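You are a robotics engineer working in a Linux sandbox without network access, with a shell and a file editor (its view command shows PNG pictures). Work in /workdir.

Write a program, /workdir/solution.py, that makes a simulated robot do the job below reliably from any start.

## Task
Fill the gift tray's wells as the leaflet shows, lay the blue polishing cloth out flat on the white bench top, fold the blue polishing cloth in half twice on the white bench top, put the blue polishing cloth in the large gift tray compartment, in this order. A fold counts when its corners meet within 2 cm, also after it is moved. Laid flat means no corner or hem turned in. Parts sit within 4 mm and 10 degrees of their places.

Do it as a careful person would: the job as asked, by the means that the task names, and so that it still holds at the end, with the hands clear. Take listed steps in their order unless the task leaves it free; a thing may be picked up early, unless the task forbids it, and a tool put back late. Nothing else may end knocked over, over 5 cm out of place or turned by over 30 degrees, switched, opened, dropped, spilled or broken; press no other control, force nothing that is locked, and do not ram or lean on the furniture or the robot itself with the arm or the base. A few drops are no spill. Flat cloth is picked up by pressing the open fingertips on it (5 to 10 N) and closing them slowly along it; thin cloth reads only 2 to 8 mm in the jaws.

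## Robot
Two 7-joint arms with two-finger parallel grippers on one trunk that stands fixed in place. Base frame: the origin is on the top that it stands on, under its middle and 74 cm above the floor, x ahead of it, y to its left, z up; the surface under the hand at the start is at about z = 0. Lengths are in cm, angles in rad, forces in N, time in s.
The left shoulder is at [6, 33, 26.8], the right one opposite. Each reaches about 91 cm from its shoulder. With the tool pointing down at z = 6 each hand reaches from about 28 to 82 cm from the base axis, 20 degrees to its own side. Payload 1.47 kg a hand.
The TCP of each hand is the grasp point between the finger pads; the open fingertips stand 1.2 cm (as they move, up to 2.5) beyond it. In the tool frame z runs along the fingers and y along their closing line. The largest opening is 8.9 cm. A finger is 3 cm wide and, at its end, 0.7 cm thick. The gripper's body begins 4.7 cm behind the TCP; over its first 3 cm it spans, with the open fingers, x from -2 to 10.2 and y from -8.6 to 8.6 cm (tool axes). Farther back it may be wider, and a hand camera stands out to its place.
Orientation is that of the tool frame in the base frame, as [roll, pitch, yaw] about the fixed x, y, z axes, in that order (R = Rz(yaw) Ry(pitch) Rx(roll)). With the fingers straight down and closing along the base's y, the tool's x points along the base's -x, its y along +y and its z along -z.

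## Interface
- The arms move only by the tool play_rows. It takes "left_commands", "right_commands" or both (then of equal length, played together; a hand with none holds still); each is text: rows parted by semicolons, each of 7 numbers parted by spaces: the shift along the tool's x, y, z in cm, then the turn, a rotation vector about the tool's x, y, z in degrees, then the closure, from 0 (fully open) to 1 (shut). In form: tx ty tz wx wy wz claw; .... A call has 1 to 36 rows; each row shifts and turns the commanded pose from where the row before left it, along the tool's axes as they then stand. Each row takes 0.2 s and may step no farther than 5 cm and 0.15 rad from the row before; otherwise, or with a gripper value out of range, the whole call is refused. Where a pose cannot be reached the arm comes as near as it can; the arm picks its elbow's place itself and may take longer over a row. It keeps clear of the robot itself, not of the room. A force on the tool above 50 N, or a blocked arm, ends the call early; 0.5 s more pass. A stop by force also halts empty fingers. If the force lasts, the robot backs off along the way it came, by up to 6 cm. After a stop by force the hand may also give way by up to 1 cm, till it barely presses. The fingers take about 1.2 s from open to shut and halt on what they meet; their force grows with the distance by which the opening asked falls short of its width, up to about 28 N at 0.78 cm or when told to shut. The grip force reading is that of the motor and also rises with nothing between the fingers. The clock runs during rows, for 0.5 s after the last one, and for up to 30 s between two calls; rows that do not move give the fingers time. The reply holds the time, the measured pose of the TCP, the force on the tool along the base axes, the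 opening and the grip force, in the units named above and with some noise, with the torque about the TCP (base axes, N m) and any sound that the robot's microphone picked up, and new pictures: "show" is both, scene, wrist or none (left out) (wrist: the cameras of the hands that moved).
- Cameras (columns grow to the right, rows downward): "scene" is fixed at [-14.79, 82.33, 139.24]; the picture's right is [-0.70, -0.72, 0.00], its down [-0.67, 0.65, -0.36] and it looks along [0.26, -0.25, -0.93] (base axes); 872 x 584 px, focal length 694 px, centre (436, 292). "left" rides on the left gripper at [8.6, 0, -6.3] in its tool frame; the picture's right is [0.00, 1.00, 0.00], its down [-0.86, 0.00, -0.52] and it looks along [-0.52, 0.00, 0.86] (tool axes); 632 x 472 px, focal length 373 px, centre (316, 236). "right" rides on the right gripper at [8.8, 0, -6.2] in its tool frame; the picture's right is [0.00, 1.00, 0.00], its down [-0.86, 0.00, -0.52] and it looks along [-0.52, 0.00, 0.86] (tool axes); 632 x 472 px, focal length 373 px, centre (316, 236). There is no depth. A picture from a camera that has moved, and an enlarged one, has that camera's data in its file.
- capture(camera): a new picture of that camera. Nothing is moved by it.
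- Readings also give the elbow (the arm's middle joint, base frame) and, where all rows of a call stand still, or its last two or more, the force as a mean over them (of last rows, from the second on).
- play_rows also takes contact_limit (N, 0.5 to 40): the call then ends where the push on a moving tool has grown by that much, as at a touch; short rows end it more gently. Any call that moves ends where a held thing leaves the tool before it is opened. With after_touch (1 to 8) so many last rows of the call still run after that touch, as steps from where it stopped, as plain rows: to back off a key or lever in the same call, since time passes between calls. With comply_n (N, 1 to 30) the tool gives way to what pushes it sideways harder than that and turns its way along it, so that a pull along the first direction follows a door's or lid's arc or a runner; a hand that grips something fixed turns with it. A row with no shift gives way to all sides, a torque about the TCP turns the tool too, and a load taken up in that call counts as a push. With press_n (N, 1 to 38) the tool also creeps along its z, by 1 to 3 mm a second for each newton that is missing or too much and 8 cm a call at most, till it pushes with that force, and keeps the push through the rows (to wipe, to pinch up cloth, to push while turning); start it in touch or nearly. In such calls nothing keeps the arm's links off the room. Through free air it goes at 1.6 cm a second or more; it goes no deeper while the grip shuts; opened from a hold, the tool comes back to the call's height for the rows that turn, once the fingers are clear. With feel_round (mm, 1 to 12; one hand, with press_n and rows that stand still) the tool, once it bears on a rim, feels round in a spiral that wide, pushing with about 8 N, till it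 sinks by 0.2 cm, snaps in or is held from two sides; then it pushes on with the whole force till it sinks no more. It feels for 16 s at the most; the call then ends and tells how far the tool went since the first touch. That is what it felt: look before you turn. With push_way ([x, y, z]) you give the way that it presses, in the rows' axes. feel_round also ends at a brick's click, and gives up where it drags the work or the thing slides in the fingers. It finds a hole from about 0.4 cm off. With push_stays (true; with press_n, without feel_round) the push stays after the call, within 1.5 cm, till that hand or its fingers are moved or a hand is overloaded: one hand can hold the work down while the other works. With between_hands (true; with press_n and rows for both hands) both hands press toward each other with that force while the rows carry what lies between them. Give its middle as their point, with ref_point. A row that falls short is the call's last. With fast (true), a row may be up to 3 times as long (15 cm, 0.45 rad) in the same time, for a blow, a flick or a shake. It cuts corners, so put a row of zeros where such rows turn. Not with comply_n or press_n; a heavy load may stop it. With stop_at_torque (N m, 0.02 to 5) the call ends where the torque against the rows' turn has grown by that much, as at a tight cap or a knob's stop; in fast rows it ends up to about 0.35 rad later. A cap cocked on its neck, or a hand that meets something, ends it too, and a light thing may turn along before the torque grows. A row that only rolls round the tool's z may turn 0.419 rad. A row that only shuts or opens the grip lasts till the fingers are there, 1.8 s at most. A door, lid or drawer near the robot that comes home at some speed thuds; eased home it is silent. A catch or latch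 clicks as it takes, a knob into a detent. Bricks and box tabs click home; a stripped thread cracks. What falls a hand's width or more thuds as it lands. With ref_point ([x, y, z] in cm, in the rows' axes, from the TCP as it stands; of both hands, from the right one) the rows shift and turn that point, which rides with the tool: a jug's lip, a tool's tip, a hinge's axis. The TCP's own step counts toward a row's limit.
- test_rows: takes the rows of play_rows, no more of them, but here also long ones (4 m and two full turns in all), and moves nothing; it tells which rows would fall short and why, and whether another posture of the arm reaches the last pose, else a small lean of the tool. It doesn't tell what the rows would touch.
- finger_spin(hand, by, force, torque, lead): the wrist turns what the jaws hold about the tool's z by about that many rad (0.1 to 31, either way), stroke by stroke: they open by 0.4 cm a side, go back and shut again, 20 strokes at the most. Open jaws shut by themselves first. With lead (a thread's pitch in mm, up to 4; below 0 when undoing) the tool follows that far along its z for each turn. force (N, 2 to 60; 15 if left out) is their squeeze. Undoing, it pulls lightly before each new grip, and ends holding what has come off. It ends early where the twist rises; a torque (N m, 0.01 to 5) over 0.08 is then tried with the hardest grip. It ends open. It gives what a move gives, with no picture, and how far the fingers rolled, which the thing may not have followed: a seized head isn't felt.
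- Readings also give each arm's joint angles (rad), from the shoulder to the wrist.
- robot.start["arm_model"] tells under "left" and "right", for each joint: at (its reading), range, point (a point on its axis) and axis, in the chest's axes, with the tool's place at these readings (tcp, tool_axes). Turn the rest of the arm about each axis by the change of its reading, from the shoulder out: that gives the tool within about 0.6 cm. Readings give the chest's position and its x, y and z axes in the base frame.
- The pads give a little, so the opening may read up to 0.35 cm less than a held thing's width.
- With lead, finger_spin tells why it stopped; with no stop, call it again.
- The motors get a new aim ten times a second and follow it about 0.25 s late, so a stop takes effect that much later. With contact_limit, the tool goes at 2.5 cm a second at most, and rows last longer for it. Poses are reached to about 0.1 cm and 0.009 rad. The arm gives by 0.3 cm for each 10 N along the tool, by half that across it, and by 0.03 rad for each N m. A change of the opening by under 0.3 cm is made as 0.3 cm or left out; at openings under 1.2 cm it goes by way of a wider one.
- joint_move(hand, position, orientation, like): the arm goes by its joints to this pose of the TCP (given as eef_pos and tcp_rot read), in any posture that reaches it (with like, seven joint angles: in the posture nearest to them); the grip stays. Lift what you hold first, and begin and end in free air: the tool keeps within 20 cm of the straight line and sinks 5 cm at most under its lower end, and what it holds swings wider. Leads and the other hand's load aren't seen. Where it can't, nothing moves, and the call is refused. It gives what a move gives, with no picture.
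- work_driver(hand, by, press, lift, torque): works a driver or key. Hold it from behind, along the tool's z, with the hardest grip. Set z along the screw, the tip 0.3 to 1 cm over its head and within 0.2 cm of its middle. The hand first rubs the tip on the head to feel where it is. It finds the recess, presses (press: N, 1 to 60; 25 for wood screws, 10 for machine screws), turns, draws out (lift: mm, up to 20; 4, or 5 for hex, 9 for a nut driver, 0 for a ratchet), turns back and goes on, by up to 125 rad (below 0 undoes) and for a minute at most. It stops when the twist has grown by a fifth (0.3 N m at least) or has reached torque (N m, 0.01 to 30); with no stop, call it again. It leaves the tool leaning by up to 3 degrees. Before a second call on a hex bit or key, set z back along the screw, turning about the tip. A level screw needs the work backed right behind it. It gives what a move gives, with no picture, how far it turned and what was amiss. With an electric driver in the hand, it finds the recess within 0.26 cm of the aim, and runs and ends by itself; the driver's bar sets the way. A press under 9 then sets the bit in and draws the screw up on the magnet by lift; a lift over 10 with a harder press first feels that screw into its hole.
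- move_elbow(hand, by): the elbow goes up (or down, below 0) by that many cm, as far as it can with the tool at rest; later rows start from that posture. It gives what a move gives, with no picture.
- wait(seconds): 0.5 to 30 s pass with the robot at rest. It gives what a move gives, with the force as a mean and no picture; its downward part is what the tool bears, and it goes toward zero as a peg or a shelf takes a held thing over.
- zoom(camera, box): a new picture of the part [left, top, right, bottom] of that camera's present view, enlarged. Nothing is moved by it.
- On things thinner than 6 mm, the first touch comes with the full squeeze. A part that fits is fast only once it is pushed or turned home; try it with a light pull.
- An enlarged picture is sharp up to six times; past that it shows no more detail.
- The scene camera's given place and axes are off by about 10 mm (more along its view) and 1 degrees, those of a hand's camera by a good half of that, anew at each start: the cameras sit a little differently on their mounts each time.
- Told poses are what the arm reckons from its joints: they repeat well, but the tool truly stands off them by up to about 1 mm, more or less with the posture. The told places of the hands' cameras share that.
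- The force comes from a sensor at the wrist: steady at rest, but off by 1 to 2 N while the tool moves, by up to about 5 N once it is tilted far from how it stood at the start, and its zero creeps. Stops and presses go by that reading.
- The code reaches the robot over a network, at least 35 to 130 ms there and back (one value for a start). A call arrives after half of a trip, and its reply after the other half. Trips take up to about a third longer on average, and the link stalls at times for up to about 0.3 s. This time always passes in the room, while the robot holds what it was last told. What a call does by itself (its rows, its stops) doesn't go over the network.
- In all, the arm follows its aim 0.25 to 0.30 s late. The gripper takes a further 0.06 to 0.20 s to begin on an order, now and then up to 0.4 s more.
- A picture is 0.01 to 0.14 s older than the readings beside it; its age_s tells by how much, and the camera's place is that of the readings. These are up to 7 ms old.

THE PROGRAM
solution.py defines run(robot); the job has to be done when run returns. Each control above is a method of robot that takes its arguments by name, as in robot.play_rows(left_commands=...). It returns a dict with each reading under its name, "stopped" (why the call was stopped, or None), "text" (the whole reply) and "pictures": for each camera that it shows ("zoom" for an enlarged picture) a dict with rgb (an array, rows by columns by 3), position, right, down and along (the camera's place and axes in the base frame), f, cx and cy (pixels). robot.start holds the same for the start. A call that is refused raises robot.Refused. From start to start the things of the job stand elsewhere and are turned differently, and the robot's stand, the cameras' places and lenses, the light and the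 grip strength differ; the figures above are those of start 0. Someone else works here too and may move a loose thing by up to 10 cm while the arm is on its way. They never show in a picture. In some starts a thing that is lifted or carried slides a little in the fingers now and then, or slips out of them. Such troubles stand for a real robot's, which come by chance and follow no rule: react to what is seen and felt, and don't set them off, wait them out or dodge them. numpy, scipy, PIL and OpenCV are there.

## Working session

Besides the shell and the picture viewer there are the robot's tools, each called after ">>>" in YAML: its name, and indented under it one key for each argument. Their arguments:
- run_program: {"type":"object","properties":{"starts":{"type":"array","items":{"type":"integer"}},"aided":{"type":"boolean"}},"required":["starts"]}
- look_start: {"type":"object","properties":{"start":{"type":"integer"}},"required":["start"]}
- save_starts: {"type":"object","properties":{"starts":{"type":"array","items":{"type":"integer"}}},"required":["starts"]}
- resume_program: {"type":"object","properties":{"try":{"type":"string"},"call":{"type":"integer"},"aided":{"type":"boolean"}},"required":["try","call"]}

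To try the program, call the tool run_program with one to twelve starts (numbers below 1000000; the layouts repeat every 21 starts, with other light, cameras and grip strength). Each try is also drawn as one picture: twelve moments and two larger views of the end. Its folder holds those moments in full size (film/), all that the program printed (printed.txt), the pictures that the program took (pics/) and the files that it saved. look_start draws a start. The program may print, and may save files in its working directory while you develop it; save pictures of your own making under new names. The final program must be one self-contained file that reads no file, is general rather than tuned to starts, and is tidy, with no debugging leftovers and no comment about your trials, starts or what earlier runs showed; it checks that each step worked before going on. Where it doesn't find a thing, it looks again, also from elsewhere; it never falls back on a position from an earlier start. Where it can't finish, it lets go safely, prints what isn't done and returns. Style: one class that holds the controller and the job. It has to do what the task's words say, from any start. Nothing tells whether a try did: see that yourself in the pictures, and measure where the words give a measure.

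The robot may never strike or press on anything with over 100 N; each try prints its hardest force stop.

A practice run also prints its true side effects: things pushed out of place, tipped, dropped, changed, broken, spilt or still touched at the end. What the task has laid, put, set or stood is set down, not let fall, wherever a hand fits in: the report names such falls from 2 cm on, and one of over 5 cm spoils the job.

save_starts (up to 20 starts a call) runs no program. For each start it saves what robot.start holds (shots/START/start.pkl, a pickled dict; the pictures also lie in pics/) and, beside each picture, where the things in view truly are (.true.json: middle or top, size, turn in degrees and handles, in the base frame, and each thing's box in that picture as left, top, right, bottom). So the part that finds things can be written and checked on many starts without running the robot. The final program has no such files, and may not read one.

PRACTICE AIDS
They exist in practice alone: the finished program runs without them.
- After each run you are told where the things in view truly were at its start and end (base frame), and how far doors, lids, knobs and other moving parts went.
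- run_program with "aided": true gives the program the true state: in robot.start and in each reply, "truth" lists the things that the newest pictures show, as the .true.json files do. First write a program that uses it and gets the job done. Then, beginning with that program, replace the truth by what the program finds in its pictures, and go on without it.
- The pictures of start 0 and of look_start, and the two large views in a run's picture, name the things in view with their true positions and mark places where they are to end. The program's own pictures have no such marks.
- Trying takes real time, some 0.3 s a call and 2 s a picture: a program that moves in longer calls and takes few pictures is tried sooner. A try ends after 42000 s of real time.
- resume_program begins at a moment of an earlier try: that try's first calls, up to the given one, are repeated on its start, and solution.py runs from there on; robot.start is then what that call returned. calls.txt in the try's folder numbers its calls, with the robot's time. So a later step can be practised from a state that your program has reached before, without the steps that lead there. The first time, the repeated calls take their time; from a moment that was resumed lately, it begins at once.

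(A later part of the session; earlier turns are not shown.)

```bash
cd /workdir; cat src/00_head.py src/10_geom.py src/20_vis.py
```

```text
"""Pack a gift set: seat six parts in the tray, then spread, fold and stow the cloth.

Lengths are in cm and angles in degrees. A hand pose is the vector
[x, y, z, yaw, lean_x, lean_y]: yaw is the heading that the hand's camera looks along,
and lean is the way and the angle by which the wrist leans from upright.
"""
from contextlib import contextmanager, suppress
from types import SimpleNamespace

import cv2
import numpy as np
from scipy.optimize import least_squares
from scipy.spatial.transform import Rotation

STEPS = ["filling the wells", "laying the cloth out flat", "folding it twice", "putting it in the large compartment"]

# The robot.
LEFT, RIGHT = "left", "right"
OTHER = {LEFT: RIGHT, RIGHT: LEFT}
SHOULDER = {LEFT: np.array([6.0, 33.0, 26.8]), RIGHT: np.array([6.0, -33.0, 26.8])}
LINKS = np.array([[0, 0, 0], [0, 0, 0], [0, 0, 29.3], [5.25, 0, 0], [-7.75, 0, 34.26], [0, 0, 0], [-7.6, 0, 9.7], [0, 0, 14.98]])
JOINT_SENSE = {LEFT: np.array([-1, 1, -1, 1, -1, 1, -1]), RIGHT: np.ones(7)}
JOINT_RANGE = np.array([[-3.0, -2.0, -3.0, 0.6, -3.0, -1.6, -2.9], [3.0, 2.0, 3.0, 3.15, 3.0, 3.0, 2.9]])
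ARM_SPHERES = [  # link, centre in that link's frame, radius
    [3, 0, -2, 0, 7.5], [3, -7.75, -2, 1.3, 6.0], [3, -7.75, 0, 8.3, 5.2], [3, -7.75, 0, 12, 5.0],
    [4, 0, 0, -19, 5.0], [4, 0, -1, -16, 4.8], [4, 0, -2, -13, 4.8], [4, 0, -3.5, -10, 4.7], [4, 0, -5, -7, 4.6],
    [4, 0, -5, -3.5, 4.6], [4, 0, -5, 0, 4.6], [5, 0, 0, 0, 4.8], [5, -3.8, 0, 0, 4.6],
    [7, 0, 0, -27, 4.4], [7, 0, 0, -23.5, 4.4], [7, 0, 0, -20, 4.4], [7, 0, 0, -16, 4.4],
    [7, 0, -2, -11, 4.0], [7, 0, 2, -11, 4.0], [7, 5.5, 0, -10, 1.5], [7, 8.7, 0, -6.3, 2.3], [7, 10, 0, -8.4, 2.4]]
OPEN = 8.9

# The fixed room: walls and the window sill that overhangs the bench.
BACK_WALL_X, SIDE_WALL_Y, FRONT_EDGE_X = 63.6, 103.0, -4.4
SILL = np.array([[42.0, -200.0, 36.3], [70.0, 29.7, 39.6]])

# The leaflet's dark drawings, as [leftward, up its slope] from the middle of its foot.
LEAFLET_SLOPE = np.array([0.454, 0.0, 0.891])
LEAFLET_DRAWINGS = np.array([[[11.5, 12.9], [4.4, 11.0], [8.5, 1.5], [15.8, 4.0]],
                             [[-6.8, 11.7], [-13.1, 11.7], [-13.1, 1.3], [-6.8, 1.3]],
                             [[14.3, 24.2], [8.7, 22.8], [12.2, 14.6], [17.8, 16.2]]])

# The tray, in its own frame: x points from the large compartment to the wells.
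TRAY_HALF, TRAY_RIM, FOAM_TOP, TRAY_FLOOR = np.array([16.25, 10.0]), 2.2, 1.52, 0.45
COMPARTMENT = np.array([-6.25, 0.0])

# The leaflet's plan in the order of its steps: the part, its well's middle and half its width.
WELLS = [SimpleNamespace(kind=kind, xy=np.array(xy), half=half) for kind, xy, half in [
    ("brooch", (12.7, -6.4), 1.87), ("phial", (12.7, 0.0), 1.37), ("pot", (12.7, 6.4), 2.1),
    ("thimble", (6.6, 0.0), 1.04), ("ring", (6.6, 6.4), 2.1), ("ring", (6.6, -6.4), 2.1)]]

# Each part's size, and the [z, radius] outlines of its coloured piece and of the rest, where that may bound the colour.
PARTS = {kind: SimpleNamespace(width=width, height=height, profile=profile, rest=rest) for kind, width, height, profile, rest in [
    ("brooch", 3.6, 2.5, [[2.38, 1.2], [2.53, 1.11]], None),
    ("phial", 2.6, 5.2, [[0.0, 1.05], [3.2, 1.27]], [[3.82, 0.92], [5.1, 0.95]]),
    ("pot", 4.0, 3.1, [[2.0, 1.87], [2.58, 1.95]], None),
    ("thimble", 2.0, 2.7, [[-0.2, 0.84], [2.3, 0.82]], None),
    ("ring", 4.0, 2.8, [[2.52, 2.01], [2.6, 2.01]], [[0.05, 2.0], [2.6, 2.01]])]}
GRASP_HEIGHT, CARRY_LIFT = 1.2, 4.6

# Where the hands wait and look from, and how far aside they go to look again.
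HOME = {LEFT: np.array([32.0, 58.0, 24.0, -135.0, 0.0, 0.0]), RIGHT: np.array([27.0, -4.0, 26.0, -120.0, 0.0, 0.0])}
PARKED = np.array([30.0, -30.0, 24.0, -150.0, 0.0, 0.0])
SURVEY_POSES = [[22, 70, 32, 0, -22, 0], [32, 52, 34, -90, 0, -18], [20, 83, 34, -90, 0, -18]]
NUDGES = [(0.0, 0.0), (-5.0, -9.0), (6.0, -3.0)]

# The cloth is worked in the lane: the strip of bench, as [x, y, heading], that both hands reach.
CLOTH_SIDE, FOLD_GRIP, OVERHANG = 28.7, 11.5, 3.0
CORNER_SIDE = 2.3  # how far off its middle, toward its loose corners, the folded cloth is gripped
FLAT_TOLERANCES = np.linspace(0.65, 1.15, 14)  # what a flat corner may lack, in each round of spreading
CLOTH_TRIES = 4
LANE = np.array([34.7, 25.0, -24.0])
SIDE = {LEFT: 1, RIGHT: -1}
LOOKOUTS = {LEFT: [[32, 22, 44, -114, -9, -19], [41, 38, 44, -114, -7, -15], [24, 62, 40, -90, 0, -16], [8, 72, 40, -90, 0, 0]],
            RIGHT: [[29, 23, 28, -90, 0, -10], [29, 12, 26, -255, 0, 0]]}


def unit(v):
    v = np.asarray(v, float)
    return v / np.maximum(np.linalg.norm(v, axis=-1, keepdims=True), 1e-9)


def length(v):
    return np.linalg.norm(v, axis=-1)


def heading(v):
    v = np.asarray(v, float)
    return np.degrees(np.arctan2(v[..., 1], v[..., 0]))


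def toward(angle):
    return np.stack([np.cos(np.radians(angle)), np.sin(np.radians(angle))], -1)


def wrap(angle, period=360.0):
    return (angle + period / 2) % period - period / 2


def turned(points, angle):
    return np.asarray(points, float) @ np.array([toward(angle), toward(angle + 90)])


def pose_at(xy, z, yaw, lean=(0.0, 0.0)):
    return np.array([xy[0], xy[1], z, yaw, lean[0], lean[1]], float)


def raised(pose, z):
    return pose_at(pose, z, pose[3], pose[4:])


def axes_of(poses):
    """The tool's axes (as columns) for one pose or an array of them."""
    poses = np.asarray(poses, float)
    zero = np.zeros_like(poses[..., 0])
    lean = Rotation.from_rotvec(np.stack([-poses[..., 5], poses[..., 4], zero], -1), degrees=True)
    spin = Rotation.from_rotvec(np.stack([zero, zero, poses[..., 3]], -1), degrees=True)
    return (lean * spin).as_matrix() * [-1.0, 1.0, -1.0]


def pose_of(position, axes):
    up = -axes[:, 2]
    lean = unit(up[:2]) * np.degrees(np.arctan2(length(up[:2]), up[2]))
    spin = axes_of(pose_at(position, 0, 0, lean)).T @ axes
    return pose_at(position, position[2], -heading(spin[:, 0]), lean)


def fingertip(width):
    """How far the fingertips stand beyond the TCP at this opening."""
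    return np.sqrt(5.5 ** 2 - (width / 2 - 0.8) ** 2) - 2.94


def tip_pose(xy, z, yaw, lean=(0.0, 0.0), width=0.2):
    """The pose that has the middle of the fingertips at this place."""
    pose = pose_at(xy, z, yaw, lean)
    pose[:3] -= fingertip(width) * axes_of(pose)[:, 2]
    return pose


def shifted(pose, xy=(0.0, 0.0), z=0.0):
    return pose + pose_at(xy, z, 0.0)


def box_distance(points, low, high):
    """Signed distance to an axis-parallel box."""
    beyond = np.maximum(np.asarray(low) - points, points - np.asarray(high))
    return length(np.maximum(beyond, 0)) + np.minimum(beyond.max(-1), 0)


def link_frames(hand, joints):
    """The origin and the axes of each link and, last, of the tool."""
    origin, frame = SHOULDER[hand], np.eye(3)
    origins, frames = [], []
    for index, (offset, angle) in enumerate(zip(LINKS, np.r_[joints * JOINT_SENSE[hand], np.pi])):
        c, s = np.cos(angle), np.sin(angle)
        origin = origin + frame @ offset
        frame = frame @ ([[c, 0, s], [0, 1, 0], [-s, 0, c]] if index in (1, 3, 5) else [[c, -s, 0], [s, c, 0], [0, 0, 1]])
        origins.append(origin)
        frames.append(frame)
    return np.array(origins), np.array(frames)


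def sweep(hand, joints, poses, width, load):
    """Foresee the arm on its way through the poses, turning its joints as little as it can.

    Gives the spheres that cover it at each pose, and how much room its joints have left.
    """
    tip, half = fingertip(width), width / 2
    spheres = ARM_SPHERES + load
    for side in (-1, 1):
        spheres += [[7, x, side * (half + 0.3), tip - 0.5, 0.5] for x in (-1.1, 0, 1.1)]
        spheres += [[7, x, side * (half + 0.5), tip - 2.2, 0.8] for x in (-0.8, 0.8)]
        spheres += [[7, 0, side * (half + 0.9), tip - 4.4, 1.6], [7, 0, side * (half + 2.2), tip - 7, 2.0]]
    spheres = np.array(spheres) * [1, 1, JOINT_SENSE[hand][0], 1, 1]
    link = spheres[:, 0].astype(int)
    joints = np.array(joints)
    origins, frames = link_frames(hand, joints)
    centres, room = [], []
    for pose, axes in zip(poses, axes_of(poses)):
        for _ in range(4):
            hinges = frames[range(7), :, [2, 1, 2, 1, 2, 1, 2]] * JOINT_SENSE[hand][:, None]
            jacobian = np.c_[np.cross(hinges, origins[7] - origins[:7]), 20 * hinges].T
            error = np.r_[pose[:3] - origins[7], 10 * np.cross(frames[7].T, axes.T).sum(0)]
            joints += jacobian.T @ np.linalg.solve(jacobian @ jacobian.T + 0.5 * np.eye(6), error)
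            origins, frames = link_frames(hand, joints)
            short = length(pose[:3] - origins[7])
            if short < 0.2:
                break
        centres.append(origins[link] + np.einsum("nij,nj->ni", frames[link], spheres[:, 1:4]))
        room.append(-short if short > 0.5 else 12 * min(*(joints - JOINT_RANGE[0]), *(JOINT_RANGE[1] - joints)))
    return SimpleNamespace(centres=np.array(centres), radii=spheres[:, 4], room=np.array(room), joints=joints)


def lean_to_reach(xy):
    """How the left wrist has to lean outward for the fingers to reach a place near the arm's own foot."""
    out = xy - SHOULDER[LEFT][:2]
    return np.interp(length(out), [13, 24], [28, 0]) * unit(out)


def in_lane(along, across=0.0):
    return LANE[:2] + turned([along, across], LANE[2])


def contrast(a, b):
    """How far one colour channel outweighs another, damped in the dark."""
    return (a - b) / np.maximum(a + b + 8, 40)


def camera_of(view, mount):
    """A hand camera's origin, axes and focal length, set right by how it sits on its mount."""
    axes = view.axes @ Rotation.from_rotvec(mount[3:6], degrees=True).as_matrix()
    return view.origin + view.axes @ mount[:3], axes, view.focal * (1 + mount[6] / 100)


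def to_pixels(view, points):
    origin, axes, focal = camera_of(view, view.mount)
    local = (points - origin) @ axes
    return view.centre + focal * local[..., :2] / np.maximum(local[..., 2:], 0.1)


def to_level(view, pixels, z, mount=None):
    """Where the pixels' rays pass the height z, or each of several heights."""
    origin, axes, focal = camera_of(view, view.mount if mount is None else mount)
    rays = np.c_[(pixels - view.centre) / focal, np.ones(len(pixels))] @ axes.T
    slopes = rays[:, :2] / np.minimum(rays[:, 2:], -0.05)
    return origin[:2] + np.multiply.outer(z - origin[2], slopes)


def sample(view, image, points):
    """The image's values at a two-dimensional array of points; 0 out of view."""
    pixels = to_pixels(view, points).astype(np.float32) - 0.5
    return cv2.remap(image.astype(np.float32), np.clip(pixels, -9, 9999), None, cv2.INTER_LINEAR)


def under(image, pixels):
    return image[pixels[..., 1].astype(int), pixels[..., 0].astype(int)]


def at_height(xy, z):
    return np.concatenate([xy, np.broadcast_to(z, np.shape(xy)[:-1])[..., None]], -1)


def resampled(polygon, count):
    """Evenly spaced points round a closed polygon."""
    ring = np.vstack([polygon, polygon[:1]])
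    along = np.r_[0, np.cumsum(length(np.diff(ring, axis=0)))]
    marks = np.linspace(0, along[-1], count, endpoint=False)
    return np.stack([np.interp(marks, along, coordinate) for coordinate in ring.T], -1)


def outlines(view, strength, level, convex=False):
    """The outline, in pixels, of each patch that is stronger than the level and wholly in view."""
    fine = np.uint8(cv2.resize(strength, None, fx=3, fy=3) > level)
    for contour in cv2.findContours(fine, cv2.RETR_LIST, cv2.CHAIN_APPROX_NONE)[0]:
        inside = contour.min() > 3 and (contour < np.array(fine.shape[::-1]) - 4).all()
        if inside and cv2.contourArea(contour, oriented=True) < -400:
            yield (resampled((cv2.convexHull(contour) if convex else contour)[:, 0], 48) + 0.5) / 3


def area(points):
    return cv2.contourArea(np.float32(points))


def robust_fit(errors, guess):
    """Least squares that stray points can't pull aside."""
    change = np.zeros(len(guess))
    for scale in (0.5, 0.08):
        fit = least_squares(lambda x: errors(guess + x), change, loss="cauchy", f_scale=scale, max_nfev=40)
        change = fit.x
    return SimpleNamespace(x=guess + change, fun=fit.fun)


def best_match(images, points, weights, low, high):
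    """The [x, y, heading] at which a thing's weighted points best suit the views' images, and how well."""
    step = np.array([2.5, 2.5, 10.0])
    for _ in range(5):
        poses = np.stack(np.meshgrid(*map(np.arange, low, high + step / 2, step)), -1).reshape(-1, 3)
        flat = poses[:, None, :2] + points[:, :1] * toward(poses[:, 2:]) + points[:, 1:2] * toward(poses[:, 2:] + 90)
        seen = sum(sample(view, image, at_height(flat, points[:, 2])) for view, image in images)
        scores = np.clip(seen, -1, 1).reshape(len(poses), -1) @ weights.ravel() / abs(weights).sum()
        best, step = poses[scores.argmax()], step / 2
        low, high = best - 3 * step, best + 3 * step
    return poses[scores > scores.max() - 1e-3].mean(0), scores.max()


def border(corners, shift):
    """Points along a polygon's sides, shifted outward."""
    ends = np.roll(corners, 1, 0)
    normals = unit(turned(ends - corners, 90))
    normals *= np.sign(((corners - corners.mean(0)) * normals).sum(1))[:, None]
    return (np.linspace(corners, ends, 8)[1:-1] + shift * normals).reshape(-1, 2)


def darkness(view):
    return np.where(view.light < 0.33, 1.0, -1.0) * view.clear


def find_leaflet(views):
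    shifts = (-2.2, -0.7, 0.7, 2.2)
    face = np.vstack([border(drawing, shift) for shift in shifts for drawing in LEAFLET_DRAWINGS])
    points = face[:, :1] * [0, 1, 0] + face[:, 1:] * LEAFLET_SLOPE
    weights = np.repeat(-np.sign(shifts), len(points) // len(shifts))
    pose, score = best_match([(view, darkness(view)) for view in views], points, weights, [28, 30, -30], [56, 95, 30])
    return pose if score > 0.5 else None


def find_tray(views):
    """Roughly where the tray is: a dark oblong on the white top, red at the compartment's end."""
    shifts = (-2.5, -0.8, 1.2, 3.0)
    flat = np.vstack([border(TRAY_HALF * [[1, 1], [1, -1], [-1, -1], [-1, 1]], shift) for shift in shifts])
    dark = np.repeat(-np.sign(shifts), len(flat) // len(shifts))
    weights = np.c_[dark, (dark > 0) * np.sign(3.0 - flat[:, 0]) / 2]
    images = [(view, np.dstack([darkness(view), np.sign(view.red - 0.15) * view.clear])) for view in views]
    pose, score = best_match(images, at_height(flat, FOAM_TOP), weights, [8, 40, -90], [45, 95, 90])
    return pose if score > 0.5 else None


def well_sightings(views, tray, wells):
    """Pair the red floors that the views show with the wells of a tray that lies about there."""
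    sightings = []
    for view in views:
        for pixels in outlines(view, view.red, 0.11):
            inside = (pixels + pixels.mean(0)) / 2
            if np.median(under(view.red, inside)) > 0.42 or np.median(under(view.yellow, inside)) > 0.08:
                continue
            light = under(view.light * view.clear, pixels)
            local = turned(to_level(view, pixels, 1.0) - tray[:2], -tray[2])
            for well in wells:
                if length(local.mean(0) - well.xy) < 2.8 and 1.3 < area(local) / well.half ** 2 < 4.2:
                    sightings.append((view, well, pixels[light > 0.55 * np.percentile(light, 85)]))
    return sightings


def well_errors(sightings, tray, mount=None):
    """How far each sighted outline lies from its well's rim or, where that hides nothing, its foot."""
    errors = []
    for view, well, pixels in sightings:
        local = turned(to_level(view, pixels, np.array([TRAY_FLOOR, FOAM_TOP]), mount) - tray[:2], -tray[2]) - well.xy
        errors.append((abs(local).max(-1) if well.kind == "brooch" else length(local)).max(0) - well.half)
    return np.concatenate(errors)


def part_colour(view, kind):
    """How strongly each pixel has this part's colour, and the strength at which the part begins."""
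    if kind in ("brooch", "pot"):
        return view.red - np.maximum(view.yellow, -3 * view.yellow), 0.26
    if kind == "phial":
        return np.minimum(view.blue, 4 * (view.red - view.yellow) + 0.12), 0.14
    return np.minimum(view.yellow, 4 * view.red + 0.15), 0.18


def part_errors(view, part, pixels, xy, floor):
    """How far an outline lies from that of an upright part.

    Its foot, where the colour fades, counts less; over the dark tray the colour bleeds outward.
    """
    bleed = (floor > 0) * 1.7 * length(view.origin - [*xy, 2.0]) / view.focal

    def distance(profile):
        levels = np.linspace(*profile, 12)
        gaps = length(to_level(view, pixels, floor + levels[:, 0]) - xy) - levels[:, 1:]
        return gaps.min(0), levels[gaps.argmin(0), 0]

    errors, z = distance(np.add(part.profile, [0, bleed]))
    errors = errors * np.where((z < 1.0) & (errors < 0), 0.3, 1.0)
    if part.rest:
        rest = distance(part.rest)[0]
        errors = np.where((abs(rest) < abs(errors)) & (abs(errors) > 0.3), rest, errors)
    return errors


def stands_out(view, kind, pixels):
    """Whether a patch is more than a shade within cloth or lining of a like colour."""
    halo = np.clip(1.35 * pixels - 0.35 * pixels.mean(0), 0, 2 * view.centre - 1)
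    return np.median(under({"brooch": view.red, "phial": view.blue}.get(kind, view.yellow), halo)) < 0.13


def brooch_heading(view, xy, floor):
    """The heading at which all four sides of a square meet edges of the brooch's top."""
    angles = np.arange(0.0, 360.0, 0.5)
    out, along = toward(angles)[:, None], toward(angles + 90)[:, None] * np.linspace(-1.5, 1.5, 16)[:, None]
    shades = np.array([sample(view, view.light, at_height(xy + radius * out + along, floor + 2.1)).mean(1)
                       for radius in np.arange(1.55, 2.1, 0.04)])
    edges = np.sqrt(abs(shades[2:] - shades[:-2]).max(0))
    return angles[edges.reshape(4, -1).sum(0).argmax()]


def top_view(view, image, middle, half, z, cell=0.2):
    """The image as seen from straight above at the height z, and the place of each of its cells."""
    marks = np.arange(-half, half, cell)
    places = middle + np.dstack(np.meshgrid(marks, marks))
    return sample(view, image, at_height(places, z)), places


def largest_patch(mask):
    count, labels, stats, _ = cv2.connectedComponentsWithStats(np.uint8(mask))
    return np.uint8(labels == 1 + stats[1:, cv2.CC_STAT_AREA].argmax()) if count > 1 else np.uint8(mask)


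def heap_cylinders(view, mask, height):
    """Upright cylinders that cover a heap of cloth, which rises from its edges."""
    above, places = top_view(view, mask, view.origin[:2], 45, 1.0, 0.5)
    heap = largest_patch(cv2.morphologyEx(np.uint8(above > 0.5), cv2.MORPH_OPEN, np.ones((3, 3))))
    depth = 0.5 * cv2.distanceTransform(heap, cv2.DIST_L2, 3)[::4, ::4]
    if (depth > 0).sum() < 12:
        return []
    return [[*xy, 1.2, height * min(1.0, 0.1 + inward / 5)] for xy, inward in zip(places[::4, ::4][depth > 0], depth[depth > 0])]


def cloth_cells(view):
    """Cell by cell of the bench: 1 where the view shows blue, -1 where it shows none, else 0."""
    return top_view(view, np.sign(view.blue - 0.15) * view.clear, [30.0, 42.0], 54, 0.3, 0.12)


def shape_of(mask, places):
    """A patch of cloth as it lies: its outline, its area and points all over it."""
    contour = max(cv2.findContours(mask, cv2.RETR_EXTERNAL, cv2.CHAIN_APPROX_NONE)[0], key=len)
    outline, points = under(places, contour[:, 0]), places[mask > 0]
    return SimpleNamespace(outline=outline, points=points, middle=points.mean(0), area=area(outline))


def tip_of(cloth, reach):
    """The outline's point of greatest reach, and the heading from there into the cloth."""
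    xy = cloth.outline[reach.argmax()]
    return SimpleNamespace(xy=xy, inward=heading(cloth.points[length(cloth.points - xy) < 5.0].mean(0) - xy))


def corners_of(cloth, about=LANE[2]):
    """The cloth's four outermost tips: far left, far right, near right, near left."""
    turn = about + wrap(cv2.minAreaRect(np.float32(cloth.outline))[2] - about, 90)
    return [tip_of(cloth, cloth.outline @ toward(turn + angle)) for angle in (45, -45, -135, 135)]


def frame_of(cloth, about=LANE[2]):
    """The quadrilateral along the cloth's four sides, and how far the outline strays from it."""
    tips, lines = np.array([tip.xy for tip in corners_of(cloth, about)]), []
    for a, b in zip(tips, np.roll(tips, -1, 0)):
        side = cloth.outline[length(cloth.outline - np.linspace(a, b, 25)[3:-3, None]).argmin(1)]
        dx, dy, x, y = cv2.fitLine(np.float32(side), cv2.DIST_L1, 0, 0.01, 0.01).ravel()
        lines.append([dy, -dx, dx * y - dy * x])
    meetings = np.cross(lines, np.roll(lines, 1, 0))
    corners = meetings[:, :2] / (meetings[:, 2:] + 1e-9)
    gaps = length(cloth.outline - np.vstack([corners, resampled(corners, 200)])[:, None])
    return SimpleNamespace(corners=corners, middle=corners.mean(0), sides=length(corners - np.roll(corners, -1, 0)),
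                           heading=heading([1, 1, -1, -1] @ corners), skew=np.ptp(length(corners[:2] - corners[2:])),
                           stray=max(gaps.min(0).max(), gaps.min(1).max()))


def hem_flaws(cloth, turn):
    """Where the hem that lies this way is turned in, from its narrow end on: the places to reach, and what it lacks."""
    frame = frame_of(cloth)
    way = frame.heading + turn
    along, across = turned(cloth.outline, -way).T
    _, low, high, _ = np.sort(frame.corners @ toward(way + 90))
    stations = np.linspace(low + 2.2, high - 2.2, 5)
    ends = along[np.argsort(abs(across - stations[:, None]))[:, :16]]
    lacks, edges = CLOTH_SIDE - np.ptp(ends, axis=1), turned(np.c_[ends.max(1), stations], way)
    lacks *= lacks.min() + ends.max() - ends.max(1) > lacks / 2
    flaws = [SimpleNamespace(xy=edge + lack * toward(way), inward=way + 180, lack=lack) for lack, edge in zip(lacks, edges) if lack > 1.0]
    return flaws[::1 if lacks[0] < lacks[-1] else -1]


def corner_flaw(cloth, way):
    """The place that the corner pointing this way should reach, and what it lacks: the blunter it is, the wider its end."""
    along, across = turned(cloth.points, -way).T
    end = along > along.max() - 2.0
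    lack = end.mean() * cloth.area / 4 - 1
    return SimpleNamespace(xy=turned([along.max() + lack, across[end].mean()], way), inward=way + 180, lack=lack)
```

```bash
cd /workdir; cat src/30_core.py src/40_look.py
```

```text
class GiftPacker:
    """The two-arm controller and the job. A step that can't go on raises RuntimeError."""

    def __init__(self, robot):
        self.robot = robot
        self.now = dict(robot.start)
        self.opening = {hand: self.now[hand + "_width"] for hand in SHOULDER}
        self.mount = {hand: np.zeros(7) for hand in SHOULDER}
        self.load = {hand: [] for hand in SHOULDER}
        self.white = {}
        self.tray = None
        self.leaflet = None
        self.clutter = {}
        self.loose = []
        self.filled = set()
        self.done = 0
        self.tolerances = iter(FLAT_TOLERANCES)
        self.random = np.random.default_rng(0)

    # ------------------------------------------------------------------ motion

    def pose(self, hand):
        """The measured pose, its yaw counted the way the last joint is wound."""
        axes = Rotation.from_euler("xyz", self.now[hand + "_tcp_rot"]).as_matrix()
        pose = pose_of(self.now[hand + "_eef_pos"], axes)
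        spin = np.degrees(self.now[hand + "_joint angles"][6]) * (1 if hand == LEFT else -1)
        near = heading(pose[:2] - SHOULDER[hand][:2]) - 180 + spin
        pose[3] = near + wrap(pose[3] - near)
        return pose

    def width(self, hand):
        return self.now[hand + "_width"]

    def twist(self, hand):
        """How far the upper arm is twisted, in rad."""
        return abs(self.now[hand + "_joint angles"][2])

    @staticmethod
    def unwound(hand, pose):
        """The same pose with the yaw that lies within the last joint's range."""
        middle = heading(pose[:2] - SHOULDER[hand][:2]) - 180
        return pose_at(pose, pose[2], middle + wrap(pose[3] - middle), pose[4:])

    @staticmethod
    def steps(waypoints, step=4.0, turn=7.5):
        """Poses along straight legs, the first left out. A waypoint may hold a pose per hand."""
        poses = []
        for a, b in zip(waypoints, waypoints[1:]):
            change = np.asarray(b) - a
            count = max(1, np.ceil(length(change[..., :3]).max() / step), np.ceil(length(change[..., 3:]).max() / turn))
            poses.extend(np.linspace(a, b, int(count) + 1)[1:])
        return np.array(poses)

    def room_distance(self, points):
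        """Distance from points to the furniture, the robot's columns and the things on the bench."""
        flat = points[..., :2]
        gaps = [BACK_WALL_X - points[..., 0], SIDE_WALL_Y - points[..., 1], box_distance(points, *SILL) - 0.5,
                length(flat) - 4.5]
        girth = np.interp(points[..., 2], [2, 4, 7, 15], [6.8, 5.8, 5.8, 7.3])
        gaps += [np.maximum(length(flat - shoulder[:2]) - girth, points[..., 2] - 30) for shoulder in SHOULDER.values()]
        if self.leaflet is not None:
            local = turned(flat - self.leaflet[:2], -self.leaflet[2])
            face = 0.454 * points[..., 2] - 0.891 * local[..., 0]
            beyond = np.stack([face, abs(local[..., 1]) - 21.0, points[..., 2] - 26.5], -1)
            gaps.append(box_distance(beyond, -1e3, 0) - 0.3)
        return np.min(gaps, 0)

    def clutter_distance(self, points, ignore=()):
        """Distance from points to the tray and to the loose things, each a set of upright cylinders."""
        gaps = [np.full(points.shape[:-1], 99.0)]
        if self.tray is not None and "tray" not in ignore:
            local = np.dstack([turned(points[..., :2] - self.tray[:2], -self.tray[2]), points[..., 2]])
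            gaps.append(box_distance(local, [*-TRAY_HALF, -9], [*TRAY_HALF, TRAY_RIM]))
        upright = [(part.kind, part.xy, part.floor) for part in self.loose if "parts" not in ignore]
        upright += [(WELLS[index].kind, self.on_tray(WELLS[index].xy), TRAY_FLOOR) for index in self.filled]
        cylinders = [[*xy, PARTS[kind].width * (0.62 if kind == "brooch" else 0.5), floor + PARTS[kind].height]
                     for kind, xy, floor in upright]
        cylinders += [row for name, rows in self.clutter.items() if name not in ignore for row in rows]
        if cylinders:
            x, y, radius, height = np.transpose(cylinders)
            low = points[..., 2] < height.max() + 8
            near = points[low][:, None]
            distance = np.maximum(length(near[..., :2] - np.c_[x, y]) - radius, near[..., 2] - height)
            gaps[0][low] = distance.min(1)
        return np.min(gaps, 0)

    def on_tray(self, local):
        return self.tray[:2] + turned(local, self.tray[2])

    def margins(self, paths, width=None, ignore=()):
        """The room that the arms have at each pose of their paths; below zero it can't be taken."""
        arms = {hand: sweep(hand, self.now[hand + "_joint angles"], paths.get(hand, [self.pose(hand)]),
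                            width if width and hand in paths else self.width(hand), self.load[hand]) for hand in SHOULDER}
        left, right = arms.values()
        apart = length(left.centres[:, :, None] - right.centres[:, None]) - left.radii[:, None] - right.radii
        gaps = [apart.min((1, 2))]
        for arm in map(arms.get, paths):
            distance = np.minimum(self.room_distance(arm.centres), self.clutter_distance(arm.centres, ignore))
            sill = (box_distance(arm.centres, *SILL) - arm.radii - 0.5).min(1)
            gaps += [arm.room, (distance - arm.radii).min(1), 3 * sill]
        return np.min(gaps, 0)

    def margin(self, ways, width=None, ignore=()):
        """The least room along each hand's waypoints, not counting the way to the first."""
        waypoints = np.stack(list(ways.values()), 1)
        lead = self.steps([np.array([self.pose(hand) for hand in ways]), waypoints[0]], 8.0, 25.0)
        poses = np.array([*lead, *self.steps(waypoints, 1.5)])
        return self.margins(dict(zip(ways, poses.swapaxes(0, 1))), width, ignore)[len(lead) - 1:].min()

    def play(self, paths, openings=None, **options):
        """Run the hands through equally many poses. Tells whether the rows were stopped."""
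        rows = {}
        for hand, poses in paths.items():
            poses = np.vstack([self.pose(hand), poses])
            axes = axes_of(poses)
            shifts = np.einsum("nij,ni->nj", axes[:-1], np.diff(poses[:, :3], axis=0))
            turns = Rotation.from_matrix(axes[:-1].transpose(0, 2, 1) @ axes[1:]).as_rotvec(degrees=True)
            asked = np.broadcast_to(self.opening[hand] if openings is None else openings, len(shifts))
            self.opening[hand] = asked[-1]
            table = np.c_[shifts, turns, np.clip(1 - asked / OPEN, 0, 1)]
            rows[hand + "_commands"] = [" ".join(f"{value:.4f}" for value in row) for row in table]
        for first in range(0, len(shifts), 36):
            commands = {key: ";".join(lines[first:first + 36]) for key, lines in rows.items()}
            self.now.update(self.robot.play_rows(**commands, **options))
            if self.now["stopped"]:
                return True
        return False

    def follow(self, paths, openings=None):
        """Play paths that should meet nothing, and check that the hands arrived. Cloth may drop off open fingers."""
        while self.play(paths, openings):
            if "left the tool" not in self.now["stopped"] or any(self.load[hand] or self.opening[hand] == 0 for hand in paths):
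                raise RuntimeError(self.now["stopped"])
            passed = sum(length(np.array(poses) - self.pose(hand)) for hand, poses in paths.items()).argmin()
            paths = {hand: poses[passed:] for hand, poses in paths.items()}
        for hand, poses in paths.items():
            if length(self.pose(hand)[:3] - poses[-1][:3]) > 1.5:
                raise RuntimeError(f"the {hand} hand fell short of its goal")

    def move(self, hand, *waypoints, step=3.0, opening=None):
        self.follow({hand: self.steps([self.pose(hand), *waypoints], step)}, opening)

    def grip(self, hand, opening, rows=1, **options):
        openings = np.linspace(self.opening[hand], opening, rows + 1)[1:]
        self.play({hand: np.tile(self.pose(hand), (rows, 1))}, openings, **options)

    def rest(self, seconds=0.5):
        self.now.update(self.robot.wait(seconds=seconds))

    def route(self, hand, goal, width, ignore=()):
        """Waypoints through free air: the plainest way if it is clear, else one bent until it is."""
        start, base = self.pose(hand), SHOULDER[hand][:2]

        def rated(vias):
            margins = self.margins({hand: self.steps([start, start, *vias, goal], 1.5)}, width, ignore)
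            ramp = 0.12 * np.arange(len(margins)) - 0.4
            wanted = np.minimum(1.2, np.minimum(margins[0] + ramp, max(margins[-1], 0.3) + ramp[::-1]))
            return SimpleNamespace(vias=vias, lack=(np.maximum(wanted - margins, 0) ** 2).sum(),
                                   passable=margins.min() > min(-0.3, margins[0] - 0.2, max(margins[-1], -0.7) - 0.1))

        bearing = (heading(start[:2] - base) + heading(goal[:2] - base)) / 2
        hub = base + 29.0 * toward(bearing) if hand == LEFT else [28.0, (start[1] + goal[1]) / 2]
        aside = turned(unit(goal[:2] - start[:2]), 90)
        plain = [[]] + [[shifted((start + goal) / 2, by * aside)] for by in (5, -5, 10, -10)]
        for z in sorted({max(start[2], goal[2], floor) for floor in (0.0, 14.0, 22.0, 30.0)}):
            plain += [[raised(start, z), raised(goal, z)],
                      [raised(start, z), pose_at(hub, z, (start[3] + goal[3]) / 2), raised(goal, z)]]
        plain += [[raised(start, max(start[2], 12)), pose_at(hub, 18, (start[3] + goal[3]) / 2), raised(goal, max(goal[2], 12))]]
        best = None
        for option in map(rated, plain):
            if best is None or option.lack < best.lack:
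                best = option
            if best.lack < 0.05:
                break
        for _ in range(400):
            if best.lack < 0.05:
                break
            vias = np.array(best.vias) if len(best.vias) else np.linspace(start, goal, 5)[1:-1]
            vias[self.random.integers(len(vias))] += self.random.normal(0, [2, 2, 2.5, 10, 6, 6]) * self.random.uniform(0.3, 1.5)
            vias[:, 2] = np.maximum(vias[:, 2], min(start[2], goal[2]))
            best = min(best, rated(vias), key=lambda option: option.lack)
        if not best.passable:
            raise RuntimeError(f"no clear way for the {hand} hand")
        return [*best.vias, goal]

    def travel(self, hand, goal, opening=None, ignore=(), step=4.5):
        way = self.route(hand, goal, self.width(hand) if opening is None else opening, ignore)
        self.move(hand, *way, step=step, opening=opening)

    def go_home(self, hand):
        """Go to the waiting place and there undo the twist that the upper arm has gathered."""
        home = HOME[hand]
        if length(self.pose(hand) - home) > 1.5:
            self.travel(hand, home)
        if self.twist(hand) > 0.2:
            joints = [np.radians(heading(home[:2] - SHOULDER[hand][:2])) * JOINT_SENSE[hand][0], -0.3, 0.0, 2.3, 0.0, 1.1, 0.0]
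            self.now.update(self.robot.joint_move(
                hand=hand, position=home[:3].tolist(), orientation=Rotation.from_matrix(axes_of(home)).as_euler("xyz").tolist(),
                like=sweep(hand, joints, np.tile(home, (3, 1)), OPEN, []).joints.tolist()))

    # ------------------------------------------------------------------ seeing

    def view_of(self, hand, picture):
        """A picture's camera, its colour contrasts and the pixels that the fingers leave clear."""
        image = cv2.GaussianBlur(picture["rgb"].astype(np.float32), (0, 0), 0.8)
        grey = image.min(2)
        white = self.white.setdefault(hand, np.median(image[grey > np.percentile(grey, 60)], 0))
        r, g, b = (image * white.mean() / white).transpose(2, 0, 1)
        view = SimpleNamespace(
            origin=np.array(picture["position"]), axes=np.array([picture[key] for key in ("right", "down", "along")]).T,
            focal=picture["f"], centre=np.array([picture["cx"], picture["cy"]]), mount=self.mount[hand],
            red=contrast(r, g), yellow=contrast(g, b), blue=contrast(b, r), light=g / np.percentile(grey, 85))
        pose, half, tip = self.pose(hand), self.width(hand) / 2, fingertip(self.width(hand))
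        fingers = np.zeros(grey.shape, np.uint8)
        for side in (-1, 1):
            box = [[x, side * (half + y), tip - z] for x in (-1.7, 1.7) for y, z in [(-0.3, -0.3), (1.2, -0.3), (-0.3, 7), (3.5, 6)]]
            corners = to_pixels(view, pose[:3] + box @ axes_of(pose).T)
            cv2.fillConvexPoly(fingers, cv2.convexHull(corners.astype(np.int32)), 1)
        view.clear = fingers == 0
        return view

    def look(self, hand):
        self.rest()
        return self.view_of(hand, self.robot.capture(camera=hand)["pictures"][hand])

    def calibrate(self, views):
        """Find how the left camera sits on its mount, and the tray, from the wells seen from all sides."""
        sightings = well_sightings(views, self.tray, WELLS)
        if len({id(view) for view, _, _ in sightings}) < 4:
            return False
        fit = robust_fit(lambda x: np.r_[well_errors(sightings, x[:3], x[3:]), 0.05 * x[3:]], np.r_[self.tray, np.zeros(7)])
        if np.percentile(abs(fit.fun), 80) > 0.1:
            return False
        self.tray, self.mount[LEFT][:] = fit.x[:3], fit.x[3:]
        return True

    def track_tray(self, view, well):
        """Set the tray's place right by an empty well. Tells whether that was seen about where it should be."""
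        sightings = well_sightings([view], self.tray, [well])
        if not sightings:
            return False
        fit = robust_fit(lambda xy: well_errors(sightings, np.r_[xy, self.tray[2]]), self.tray[:2])
        if np.percentile(abs(fit.fun), 80) > 0.1 or length(fit.x - self.tray[:2]) > 1.5:
            return False
        self.tray[:2] = fit.x
        return True

    def floor_at(self, xy):
        """The height that a part at this place stands on."""
        local = turned(xy - self.tray[:2], -self.tray[2])
        return TRAY_FLOOR if (abs(local) < TRAY_HALF).all() else 0.0

    def in_sight(self, view, xy):
        """Whether this is a place on the bench that neither the leaflet nor the room hides from the view."""
        return xy[0] > FRONT_EDGE_X and self.room_distance(np.linspace([*xy, 2.2], view.origin, 30)).min() > 0.3

    def green_spots(self, view):
        """The places on the bare bench at which a view shows a ring's green band."""
        bands = [to_level(view, pixels, 2.5) for pixels in outlines(view, np.minimum(-view.red, view.yellow), 0.12, convex=True)]
        spots = [band.mean(0) for band in bands if 4 < area(band) < 25]
        return [xy for xy in spots if self.in_sight(view, xy) and self.floor_at(xy) == 0]

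    def parts_in(self, view, kinds):
        """The upright parts of these kinds that a view shows, on the bench or the tray."""
        found = []
        for kind in kinds:
            shape = PARTS[kind]
            for pixels in outlines(view, *part_colour(view, kind), convex=kind != "phial"):
                flat = to_level(view, pixels, 2.2)
                xy = flat.mean(0)
                if not (self.in_sight(view, xy) and 0.12 < area(flat) / shape.width ** 2 < 2.0 and stands_out(view, kind, pixels)):
                    continue
                z = self.floor_at(xy)
                fit = robust_fit(lambda place: part_errors(view, shape, pixels, place, z), xy)
                error = np.percentile(abs(fit.fun), 75)
                if error < 0.13 + 0.001 * length([*xy, 2.2] - view.origin):
                    turn = brooch_heading(view, fit.x, z) if kind == "brooch" else None
                    found.append(SimpleNamespace(kind=kind, xy=fit.x, floor=z, turn=turn))
        return found

    def take_stock(self, view):
        """Note the parts in view as seated or loose. Gives the loose ones."""
        fresh = []
        for part in self.parts_in(view, {well.kind for index, well in enumerate(WELLS) if index not in self.filled}):
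            seats = {index for index, well in enumerate(WELLS)
                     if well.kind == part.kind and length(self.on_tray(well.xy) - part.xy) < 0.45}
            self.filled |= seats
            if not seats:
                fresh.append(part)
        # A glint of gold on a larger part can pass for a thimble.
        larger = [part for part in fresh + self.loose if part.kind != "thimble"]
        fresh = [part for part in fresh if part.kind != "thimble" or all(length(part.xy - other.xy) > 2.4 for other in larger)]
        self.loose = fresh + [old for old in self.loose if all(length(old.xy - new.xy) > 2.0 for new in fresh)]
        return fresh
```

```bash
cd /workdir; cat src/50_parts.py src/80_job.py
```

```text
    # ------------------------------------------------------------------ filling the wells

    def look_from(self, hand, poses, opening=OPEN):
        """Views from those of the poses that are free."""
        for pose in poses:
            if self.margin({hand: [pose, pose]}) > 0.5:
                self.travel(hand, pose, opening)
                yield self.look(hand)

    def best_way(self, hand, ways, width, ignore=(), costs=0.0, least=-0.3):
        """Of several ways, one that has room and needs little turning of the wrist."""
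        margins = np.array([self.margin({hand: way}, width, ignore) for way in ways])
        turns = np.array([abs(way[0][3] - self.pose(hand)[3]) + 10 * length(way[0][4:]) for way in ways])
        best = np.argmax(np.minimum(margins, 1.2) - turns / 800 - costs - 99 * (margins < least))
        if margins[best] < least:
            raise RuntimeError(f"no room for the {hand} hand")
        return ways[best]

    def survey(self, nudge=(0.0, 0.0), opening=OPEN):
        """Look over the bench, and find the leaflet, the tray and the cloth."""
        poses = [shifted(np.array(pose, float), nudge) for pose in SURVEY_POSES]
        views = list(self.look_from(LEFT, poses, opening))
        leaflet, tray = find_leaflet(views), find_tray(views)
        self.leaflet = self.leaflet if leaflet is None else leaflet
        if tray is not None and (self.tray is None or length((tray - self.tray) * [1, 1, 0.2]) > 1.5):
            self.tray = tray
        if len(self.filled) < len(WELLS):
            self.clutter["cloth"] = max((heap_cylinders(view, view.blue > 0.15, 6.5) for view in views), key=len)
        return views

    def find_bearings(self):
        """Learn where everything stands, and how the left camera sits."""
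        self.go_home(RIGHT)
        view = self.look(RIGHT)
        self.clutter["laundry"] = heap_cylinders(view, view.yellow > 0.2, 12.0)
        for nudge in NUDGES:
            views = self.survey(nudge)
            if self.tray is None or self.leaflet is None:
                continue
            wells = self.on_tray([9.6, 0.0])
            sides = [pose_at(wells + 1.5 * toward(yaw), z, yaw) for yaw, z in [(0, 10), (-90, 13), (-250, 13), (-180, 10)]]
            views += self.look_from(LEFT, sides)
            if self.calibrate(views):
                for view in views:
                    self.take_stock(view)
                return
        raise RuntimeError("the tray and its leaflet weren't found")

    def seek(self, kind):
        """A loose part of this kind; where none is known, look for it anew, from other places each time."""
        fallen = []
        for nudge in [None, *NUDGES, *NUDGES]:
            if fallen:
                self.topple_ring(fallen[0])
            if nudge is not None:
                views = self.survey(nudge)
                self.loose = []
                for view in views:
                    self.take_stock(view)
                fallen = [xy for view in views if kind == "ring" for xy in self.green_spots(view)]
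            for part in self.loose:
                if part.kind == kind:
                    return part
        raise RuntimeError(f"no upright {kind} was found")

    def topple_ring(self, xy):
        """Lay flat a ring that has fallen onto its rim: feel which way its faces point, then push its top over."""
        for turn in range(0, 180, 30):
            ways = [[tip_pose(xy + by * toward(push), z, yaw, width=OPEN) for by, z in [(0, 6), (0, 2.2), (0, 3), (6.7, 3), (6.7, 6)]]
                    for yaw in self.yaws_for(xy, turn)[::2] for push in (turn - 90, turn + 90)]
            with suppress(RuntimeError):
                way = self.best_way(LEFT, ways, OPEN, costs=np.array([length(way[-1][:2] - HOME[LEFT][:2]) / 30 for way in ways]))
                self.travel(LEFT, way[0], OPEN)
                self.lower(LEFT, way[1][2], 3, 0.5)
                self.grip(LEFT, 2.0, 5)
                by_faces = 2.4 < self.width(LEFT) < 3.85
                self.grip(LEFT, OPEN)
                self.move(LEFT, *(way[2:] if by_faces else way[:1]), step=0.6)
                if by_faces:
                    return

    def yaws_for(self, xy, turn):
        """The yaws at which the left hand can take a round part, or a square one with this heading."""
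        yaws = np.arange(0, 360, 15) if turn is None else turn + np.arange(0, 360, 90)
        return [self.unwound(LEFT, pose_at(xy, 0, yaw))[3] for yaw in yaws]

    def way_onto(self, part, opening):
        """From where the camera sees the part well, down to the grasp; askew only where there is no other room."""
        shape = PARTS[part.kind]

        def way(yaw, beyond, lean, last):
            return [tip_pose(part.xy + ahead * toward(yaw), part.floor + GRASP_HEIGHT + up, yaw, np.multiply(share, lean), shape.width)
                    for ahead, up, share in [(beyond, CARRY_LIFT, 1), (0, CARRY_LIFT, 1), (0, 1.5, max(last, 0.7)), (0, 0, last)]]

        yaws, outward = self.yaws_for(part.xy, part.turn), unit(part.xy - SHOULDER[LEFT][:2])
        square = [way(yaw, beyond, lean, 0) for yaw in yaws
                  for beyond, lean in [(2, (0, 0)), (0, (0, -8)), (0, (-12, 5)), (0, (-25, 5))]]
        if part.turn is not None:
            yaws = yaws + self.yaws_for(part.xy, part.turn - 18) + self.yaws_for(part.xy, part.turn + 18)
        askew = [way(yaw, 0, lean, 0.7) for yaw in yaws for lean in (16 * outward, -16 * outward)]
        costs = np.repeat([0.0, 1.1], [len(square), len(askew)])
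        return self.best_way(LEFT, square + askew, opening, ["tray"] * (part.floor > 0), costs)

    def held_place(self, view, hold):
        """How far ahead of the fingers' middle the held part is, by its near edge; None if that isn't seen."""
        pose, shape, capped = self.pose(LEFT), PARTS[hold.kind], hold.kind == "phial"
        z, radius = (shape.rest if capped else shape.profile)[0]
        ahead = np.arange(-1.0, 1.0, 0.01)
        strip = pose[:2] + turned(np.dstack(np.meshgrid(ahead - radius, np.linspace(-0.2, 0.2, 9))), pose[3])
        colour, level = part_colour(view, hold.kind)
        shade = sample(view, np.clip(colour / level, 0.5, 1.2), at_height(strip, pose[2] - hold.drop + z)).mean(0)
        rise = np.convolve(np.gradient(shade), np.bartlett(21), "same") * (-1 if capped else 1)
        first = np.argmax(rise > 0.6 * rise.max())
        return ahead[rise[:first + 25].argmax()] if rise.max() > 0.15 else None

    def approach(self, kind, opening):
        """Go above a part of this kind and see it from there. Gives the part and the way down, if it is still there."""
        known = self.seek(kind)
        self.loose = [part for part in self.loose if part is not known]
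        way = np.array(self.way_onto(known, opening))
        self.travel(LEFT, way[0], opening)
        for part in self.take_stock(self.look(LEFT)):
            turn = wrap(part.turn - known.turn, 90) if part.kind == kind == "brooch" else 0.0
            if part.kind == kind and length(part.xy - known.xy) < 0.6 and abs(turn) < 6:
                return part, way[1:] + pose_at(part.xy - known.xy, 0, turn)
        return None, None

    def pick_up(self, kind):
        """Grip a part of this kind and lift it. Gives how it is held, or None if that didn't work."""
        width = PARTS[kind].width
        part, way = self.approach(kind, width + 1.5)
        if part is None:
            return None
        self.move(LEFT, way[0])
        if not self.play({LEFT: self.steps(way, 0.5, 4)}, contact_limit=4):
            self.move(LEFT, way[-1])
            self.grip(LEFT, width - 0.9, 3)
            view, pose = self.look(LEFT), self.pose(LEFT)
            hold = SimpleNamespace(kind=kind, drop=pose[2] - part.floor, ahead=(part.xy - pose[:2]) @ toward(pose[3]),
                                   turn=None if part.turn is None else pose[3] - wrap(part.turn - self.tray[2], 90))
            hold.seen = self.held_place(view, hold)
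            hold.leeway = 0.38 if part.floor > 0 else 0.2  # gold mirrors the tray's lining, which shifts the edge seen
            hold.square = (length(pose[4:]) < 2 and self.width(LEFT) < width + 0.1
                           and hold.seen is not None and abs(hold.seen - hold.ahead) < 0.6)
            if self.width(LEFT) > width - 0.5:
                self.loose = [other for other in self.loose if other is not part]
                self.load[LEFT] = [[7, *(width / 2 - 0.5) * toward(angle), hold.drop - 0.5, 0.5] for angle in range(0, 360, 60)]
                if not self.play({LEFT: self.steps(way[::-1], 1.5, 5)}):
                    return hold
        self.load[LEFT] = []
        self.grip(LEFT, width + 1.5)
        self.move(LEFT, way[0], step=1.5)
        return None

    def carry(self, goal):
        """Travel with a part in the left hand. Tells whether it is still there."""
        width = self.width(LEFT)
        stopped = self.play({LEFT: self.steps([self.pose(LEFT), *self.route(LEFT, goal, width)], 3.0)})
        return not stopped and self.width(LEFT) > width - 0.4

    def lower(self, hand, z, force, step=0.2):
        """Go down to the height z. Tells whether the hand touched something on the way."""
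        pose = self.pose(hand)
        return self.play({hand: self.steps([pose, raised(pose, z)], step)}, contact_limit=force)

    def let_go(self, hold):
        self.load[LEFT] = []
        self.grip(LEFT, PARTS[hold.kind].width + 0.5)
        self.move(LEFT, raised(self.pose(LEFT), max(self.pose(LEFT)[2], hold.drop + CARRY_LIFT + 0.5)), step=1.5)

    def set_aside(self, hold):
        """Stand a badly held part in the empty compartment, to take it anew from there."""
        place = self.on_tray(COMPARTMENT + [2.0, 0.0])
        if self.carry(self.unwound(LEFT, pose_at(place, hold.drop + CARRY_LIFT, self.pose(LEFT)[3]))):
            self.lower(LEFT, hold.drop + TRAY_FLOOR - 0.2, 3, 0.3)

    def insert(self, well, hold):
        """Lower the held part into its well, feeling for the opening if it meets the rim."""
        yaw, seat = self.pose(LEFT)[3], hold.drop + TRAY_FLOOR
        if hold.turn is not None:
            yaw += wrap(self.tray[2] - yaw, 90)
        for miss in [(0, 0), *(0.13 * toward(np.array([0, 180, 60, 240, 120, 300])))]:
            over = pose_at(self.on_tray(well.xy) + turned(np.subtract(miss, [hold.ahead, 0]), yaw), hold.drop + FOAM_TOP + 0.4, yaw)
            self.move(LEFT, raised(over, max(over[2], self.pose(LEFT)[2])), over, step=1.2)
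            self.move(LEFT, over)
            self.lower(LEFT, seat - 0.3, 2.5, 0.12)
            if self.pose(LEFT)[2] < seat + 0.6:
                if self.pose(LEFT)[2] > seat + 0.15:
                    self.lower(LEFT, seat - 0.1, 5, 0.1)
                return True
            self.move(LEFT, over)
        self.move(LEFT, raised(over, hold.drop + CARRY_LIFT))
        return False

    def has_slid(self, view, hold):
        place = self.held_place(view, hold)
        return place is None or abs(place - hold.seen) > hold.leeway

    def deliver(self, well, hold):
        """Carry the held part to its well and seat it, or else set it down safely."""
        for _ in range(3 if hold.square else 0):
            xy = self.on_tray(well.xy)
            yaws = self.yaws_for(xy, None if hold.turn is None else self.tray[2])
            ways = [[pose_at(xy + ahead * toward(yaw), hold.drop + up, yaw)
                     for ahead, up in [(2.5, CARRY_LIFT), (0, CARRY_LIFT), (0, TRAY_FLOOR)]] for yaw in yaws]
            twists = 0 if hold.turn is None else abs(wrap(np.array(yaws) - hold.turn))
            lookout = self.best_way(LEFT, ways, self.width(LEFT) + 0.6, ["tray"], twists / 300)[0]
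            if not self.carry(lookout):
                break
            view = self.look(LEFT)
            if self.track_tray(view, well):
                if not self.has_slid(view, hold) and self.insert(well, hold):
                    self.let_go(hold)
                    self.move(LEFT, raised(lookout, 11.0))
                    return
                break
            self.survey(opening=None)
        if self.width(LEFT) > PARTS[hold.kind].width - 0.6:
            self.set_aside(hold)
        self.let_go(hold)

    def fill_wells(self):
        for index, well in enumerate(WELLS):
            for _ in range(8):
                self.go_home(LEFT)
                hold = self.pick_up(well.kind)
                if hold:
                    self.deliver(well, hold)
                    self.take_stock(self.look(LEFT))
                if index in self.filled:
                    break
            else:
                raise RuntimeError(f"the {well.kind} couldn't be seated")

    # ------------------------------------------------------------------ the job

    def pack_cloth(self):
        """One go at the cloth's three steps, each checked by eye."""
        self.done = 1
        frame = self.spread_cloth()
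        self.done = 2
        self.fold_lengthwise(frame)
        self.stand_back()
        near, far = self.slide_to_edge(self.see_folded(1, LANE[2] - 90))
        self.fold_across(near, far)
        frame = self.see_folded(2, 0, far - [5, 0])
        self.done = 3
        self.survey()
        self.lay_in_tray(self.slide_to_edge(frame)[0])
        frame = self.see_folded(2, self.tray[2], self.on_tray(COMPARTMENT))
        if length(frame.middle - self.on_tray(COMPARTMENT)) > 3.5:
            raise RuntimeError("the cloth doesn't lie within the compartment")
        self.done = 4

    def work(self):
        self.find_bearings()
        self.fill_wells()
        self.go_home(LEFT)
        del self.clutter["cloth"]
        for _ in range(CLOTH_TRIES - 1):
            with suppress(RuntimeError):
                return self.pack_cloth()
        self.pack_cloth()

    def run(self):
        """Do the job; where it can't be finished, let go safely and tell what isn't done."""
        try:
            self.work()
        except (RuntimeError, self.robot.Refused) as trouble:
            print(f"Stopped, because {trouble}. Not done: {'; '.join(STEPS[self.done:])}.")
            with suppress(RuntimeError, self.robot.Refused):
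                self.stand_back()


def run(robot):
    GiftPacker(robot).run()
```

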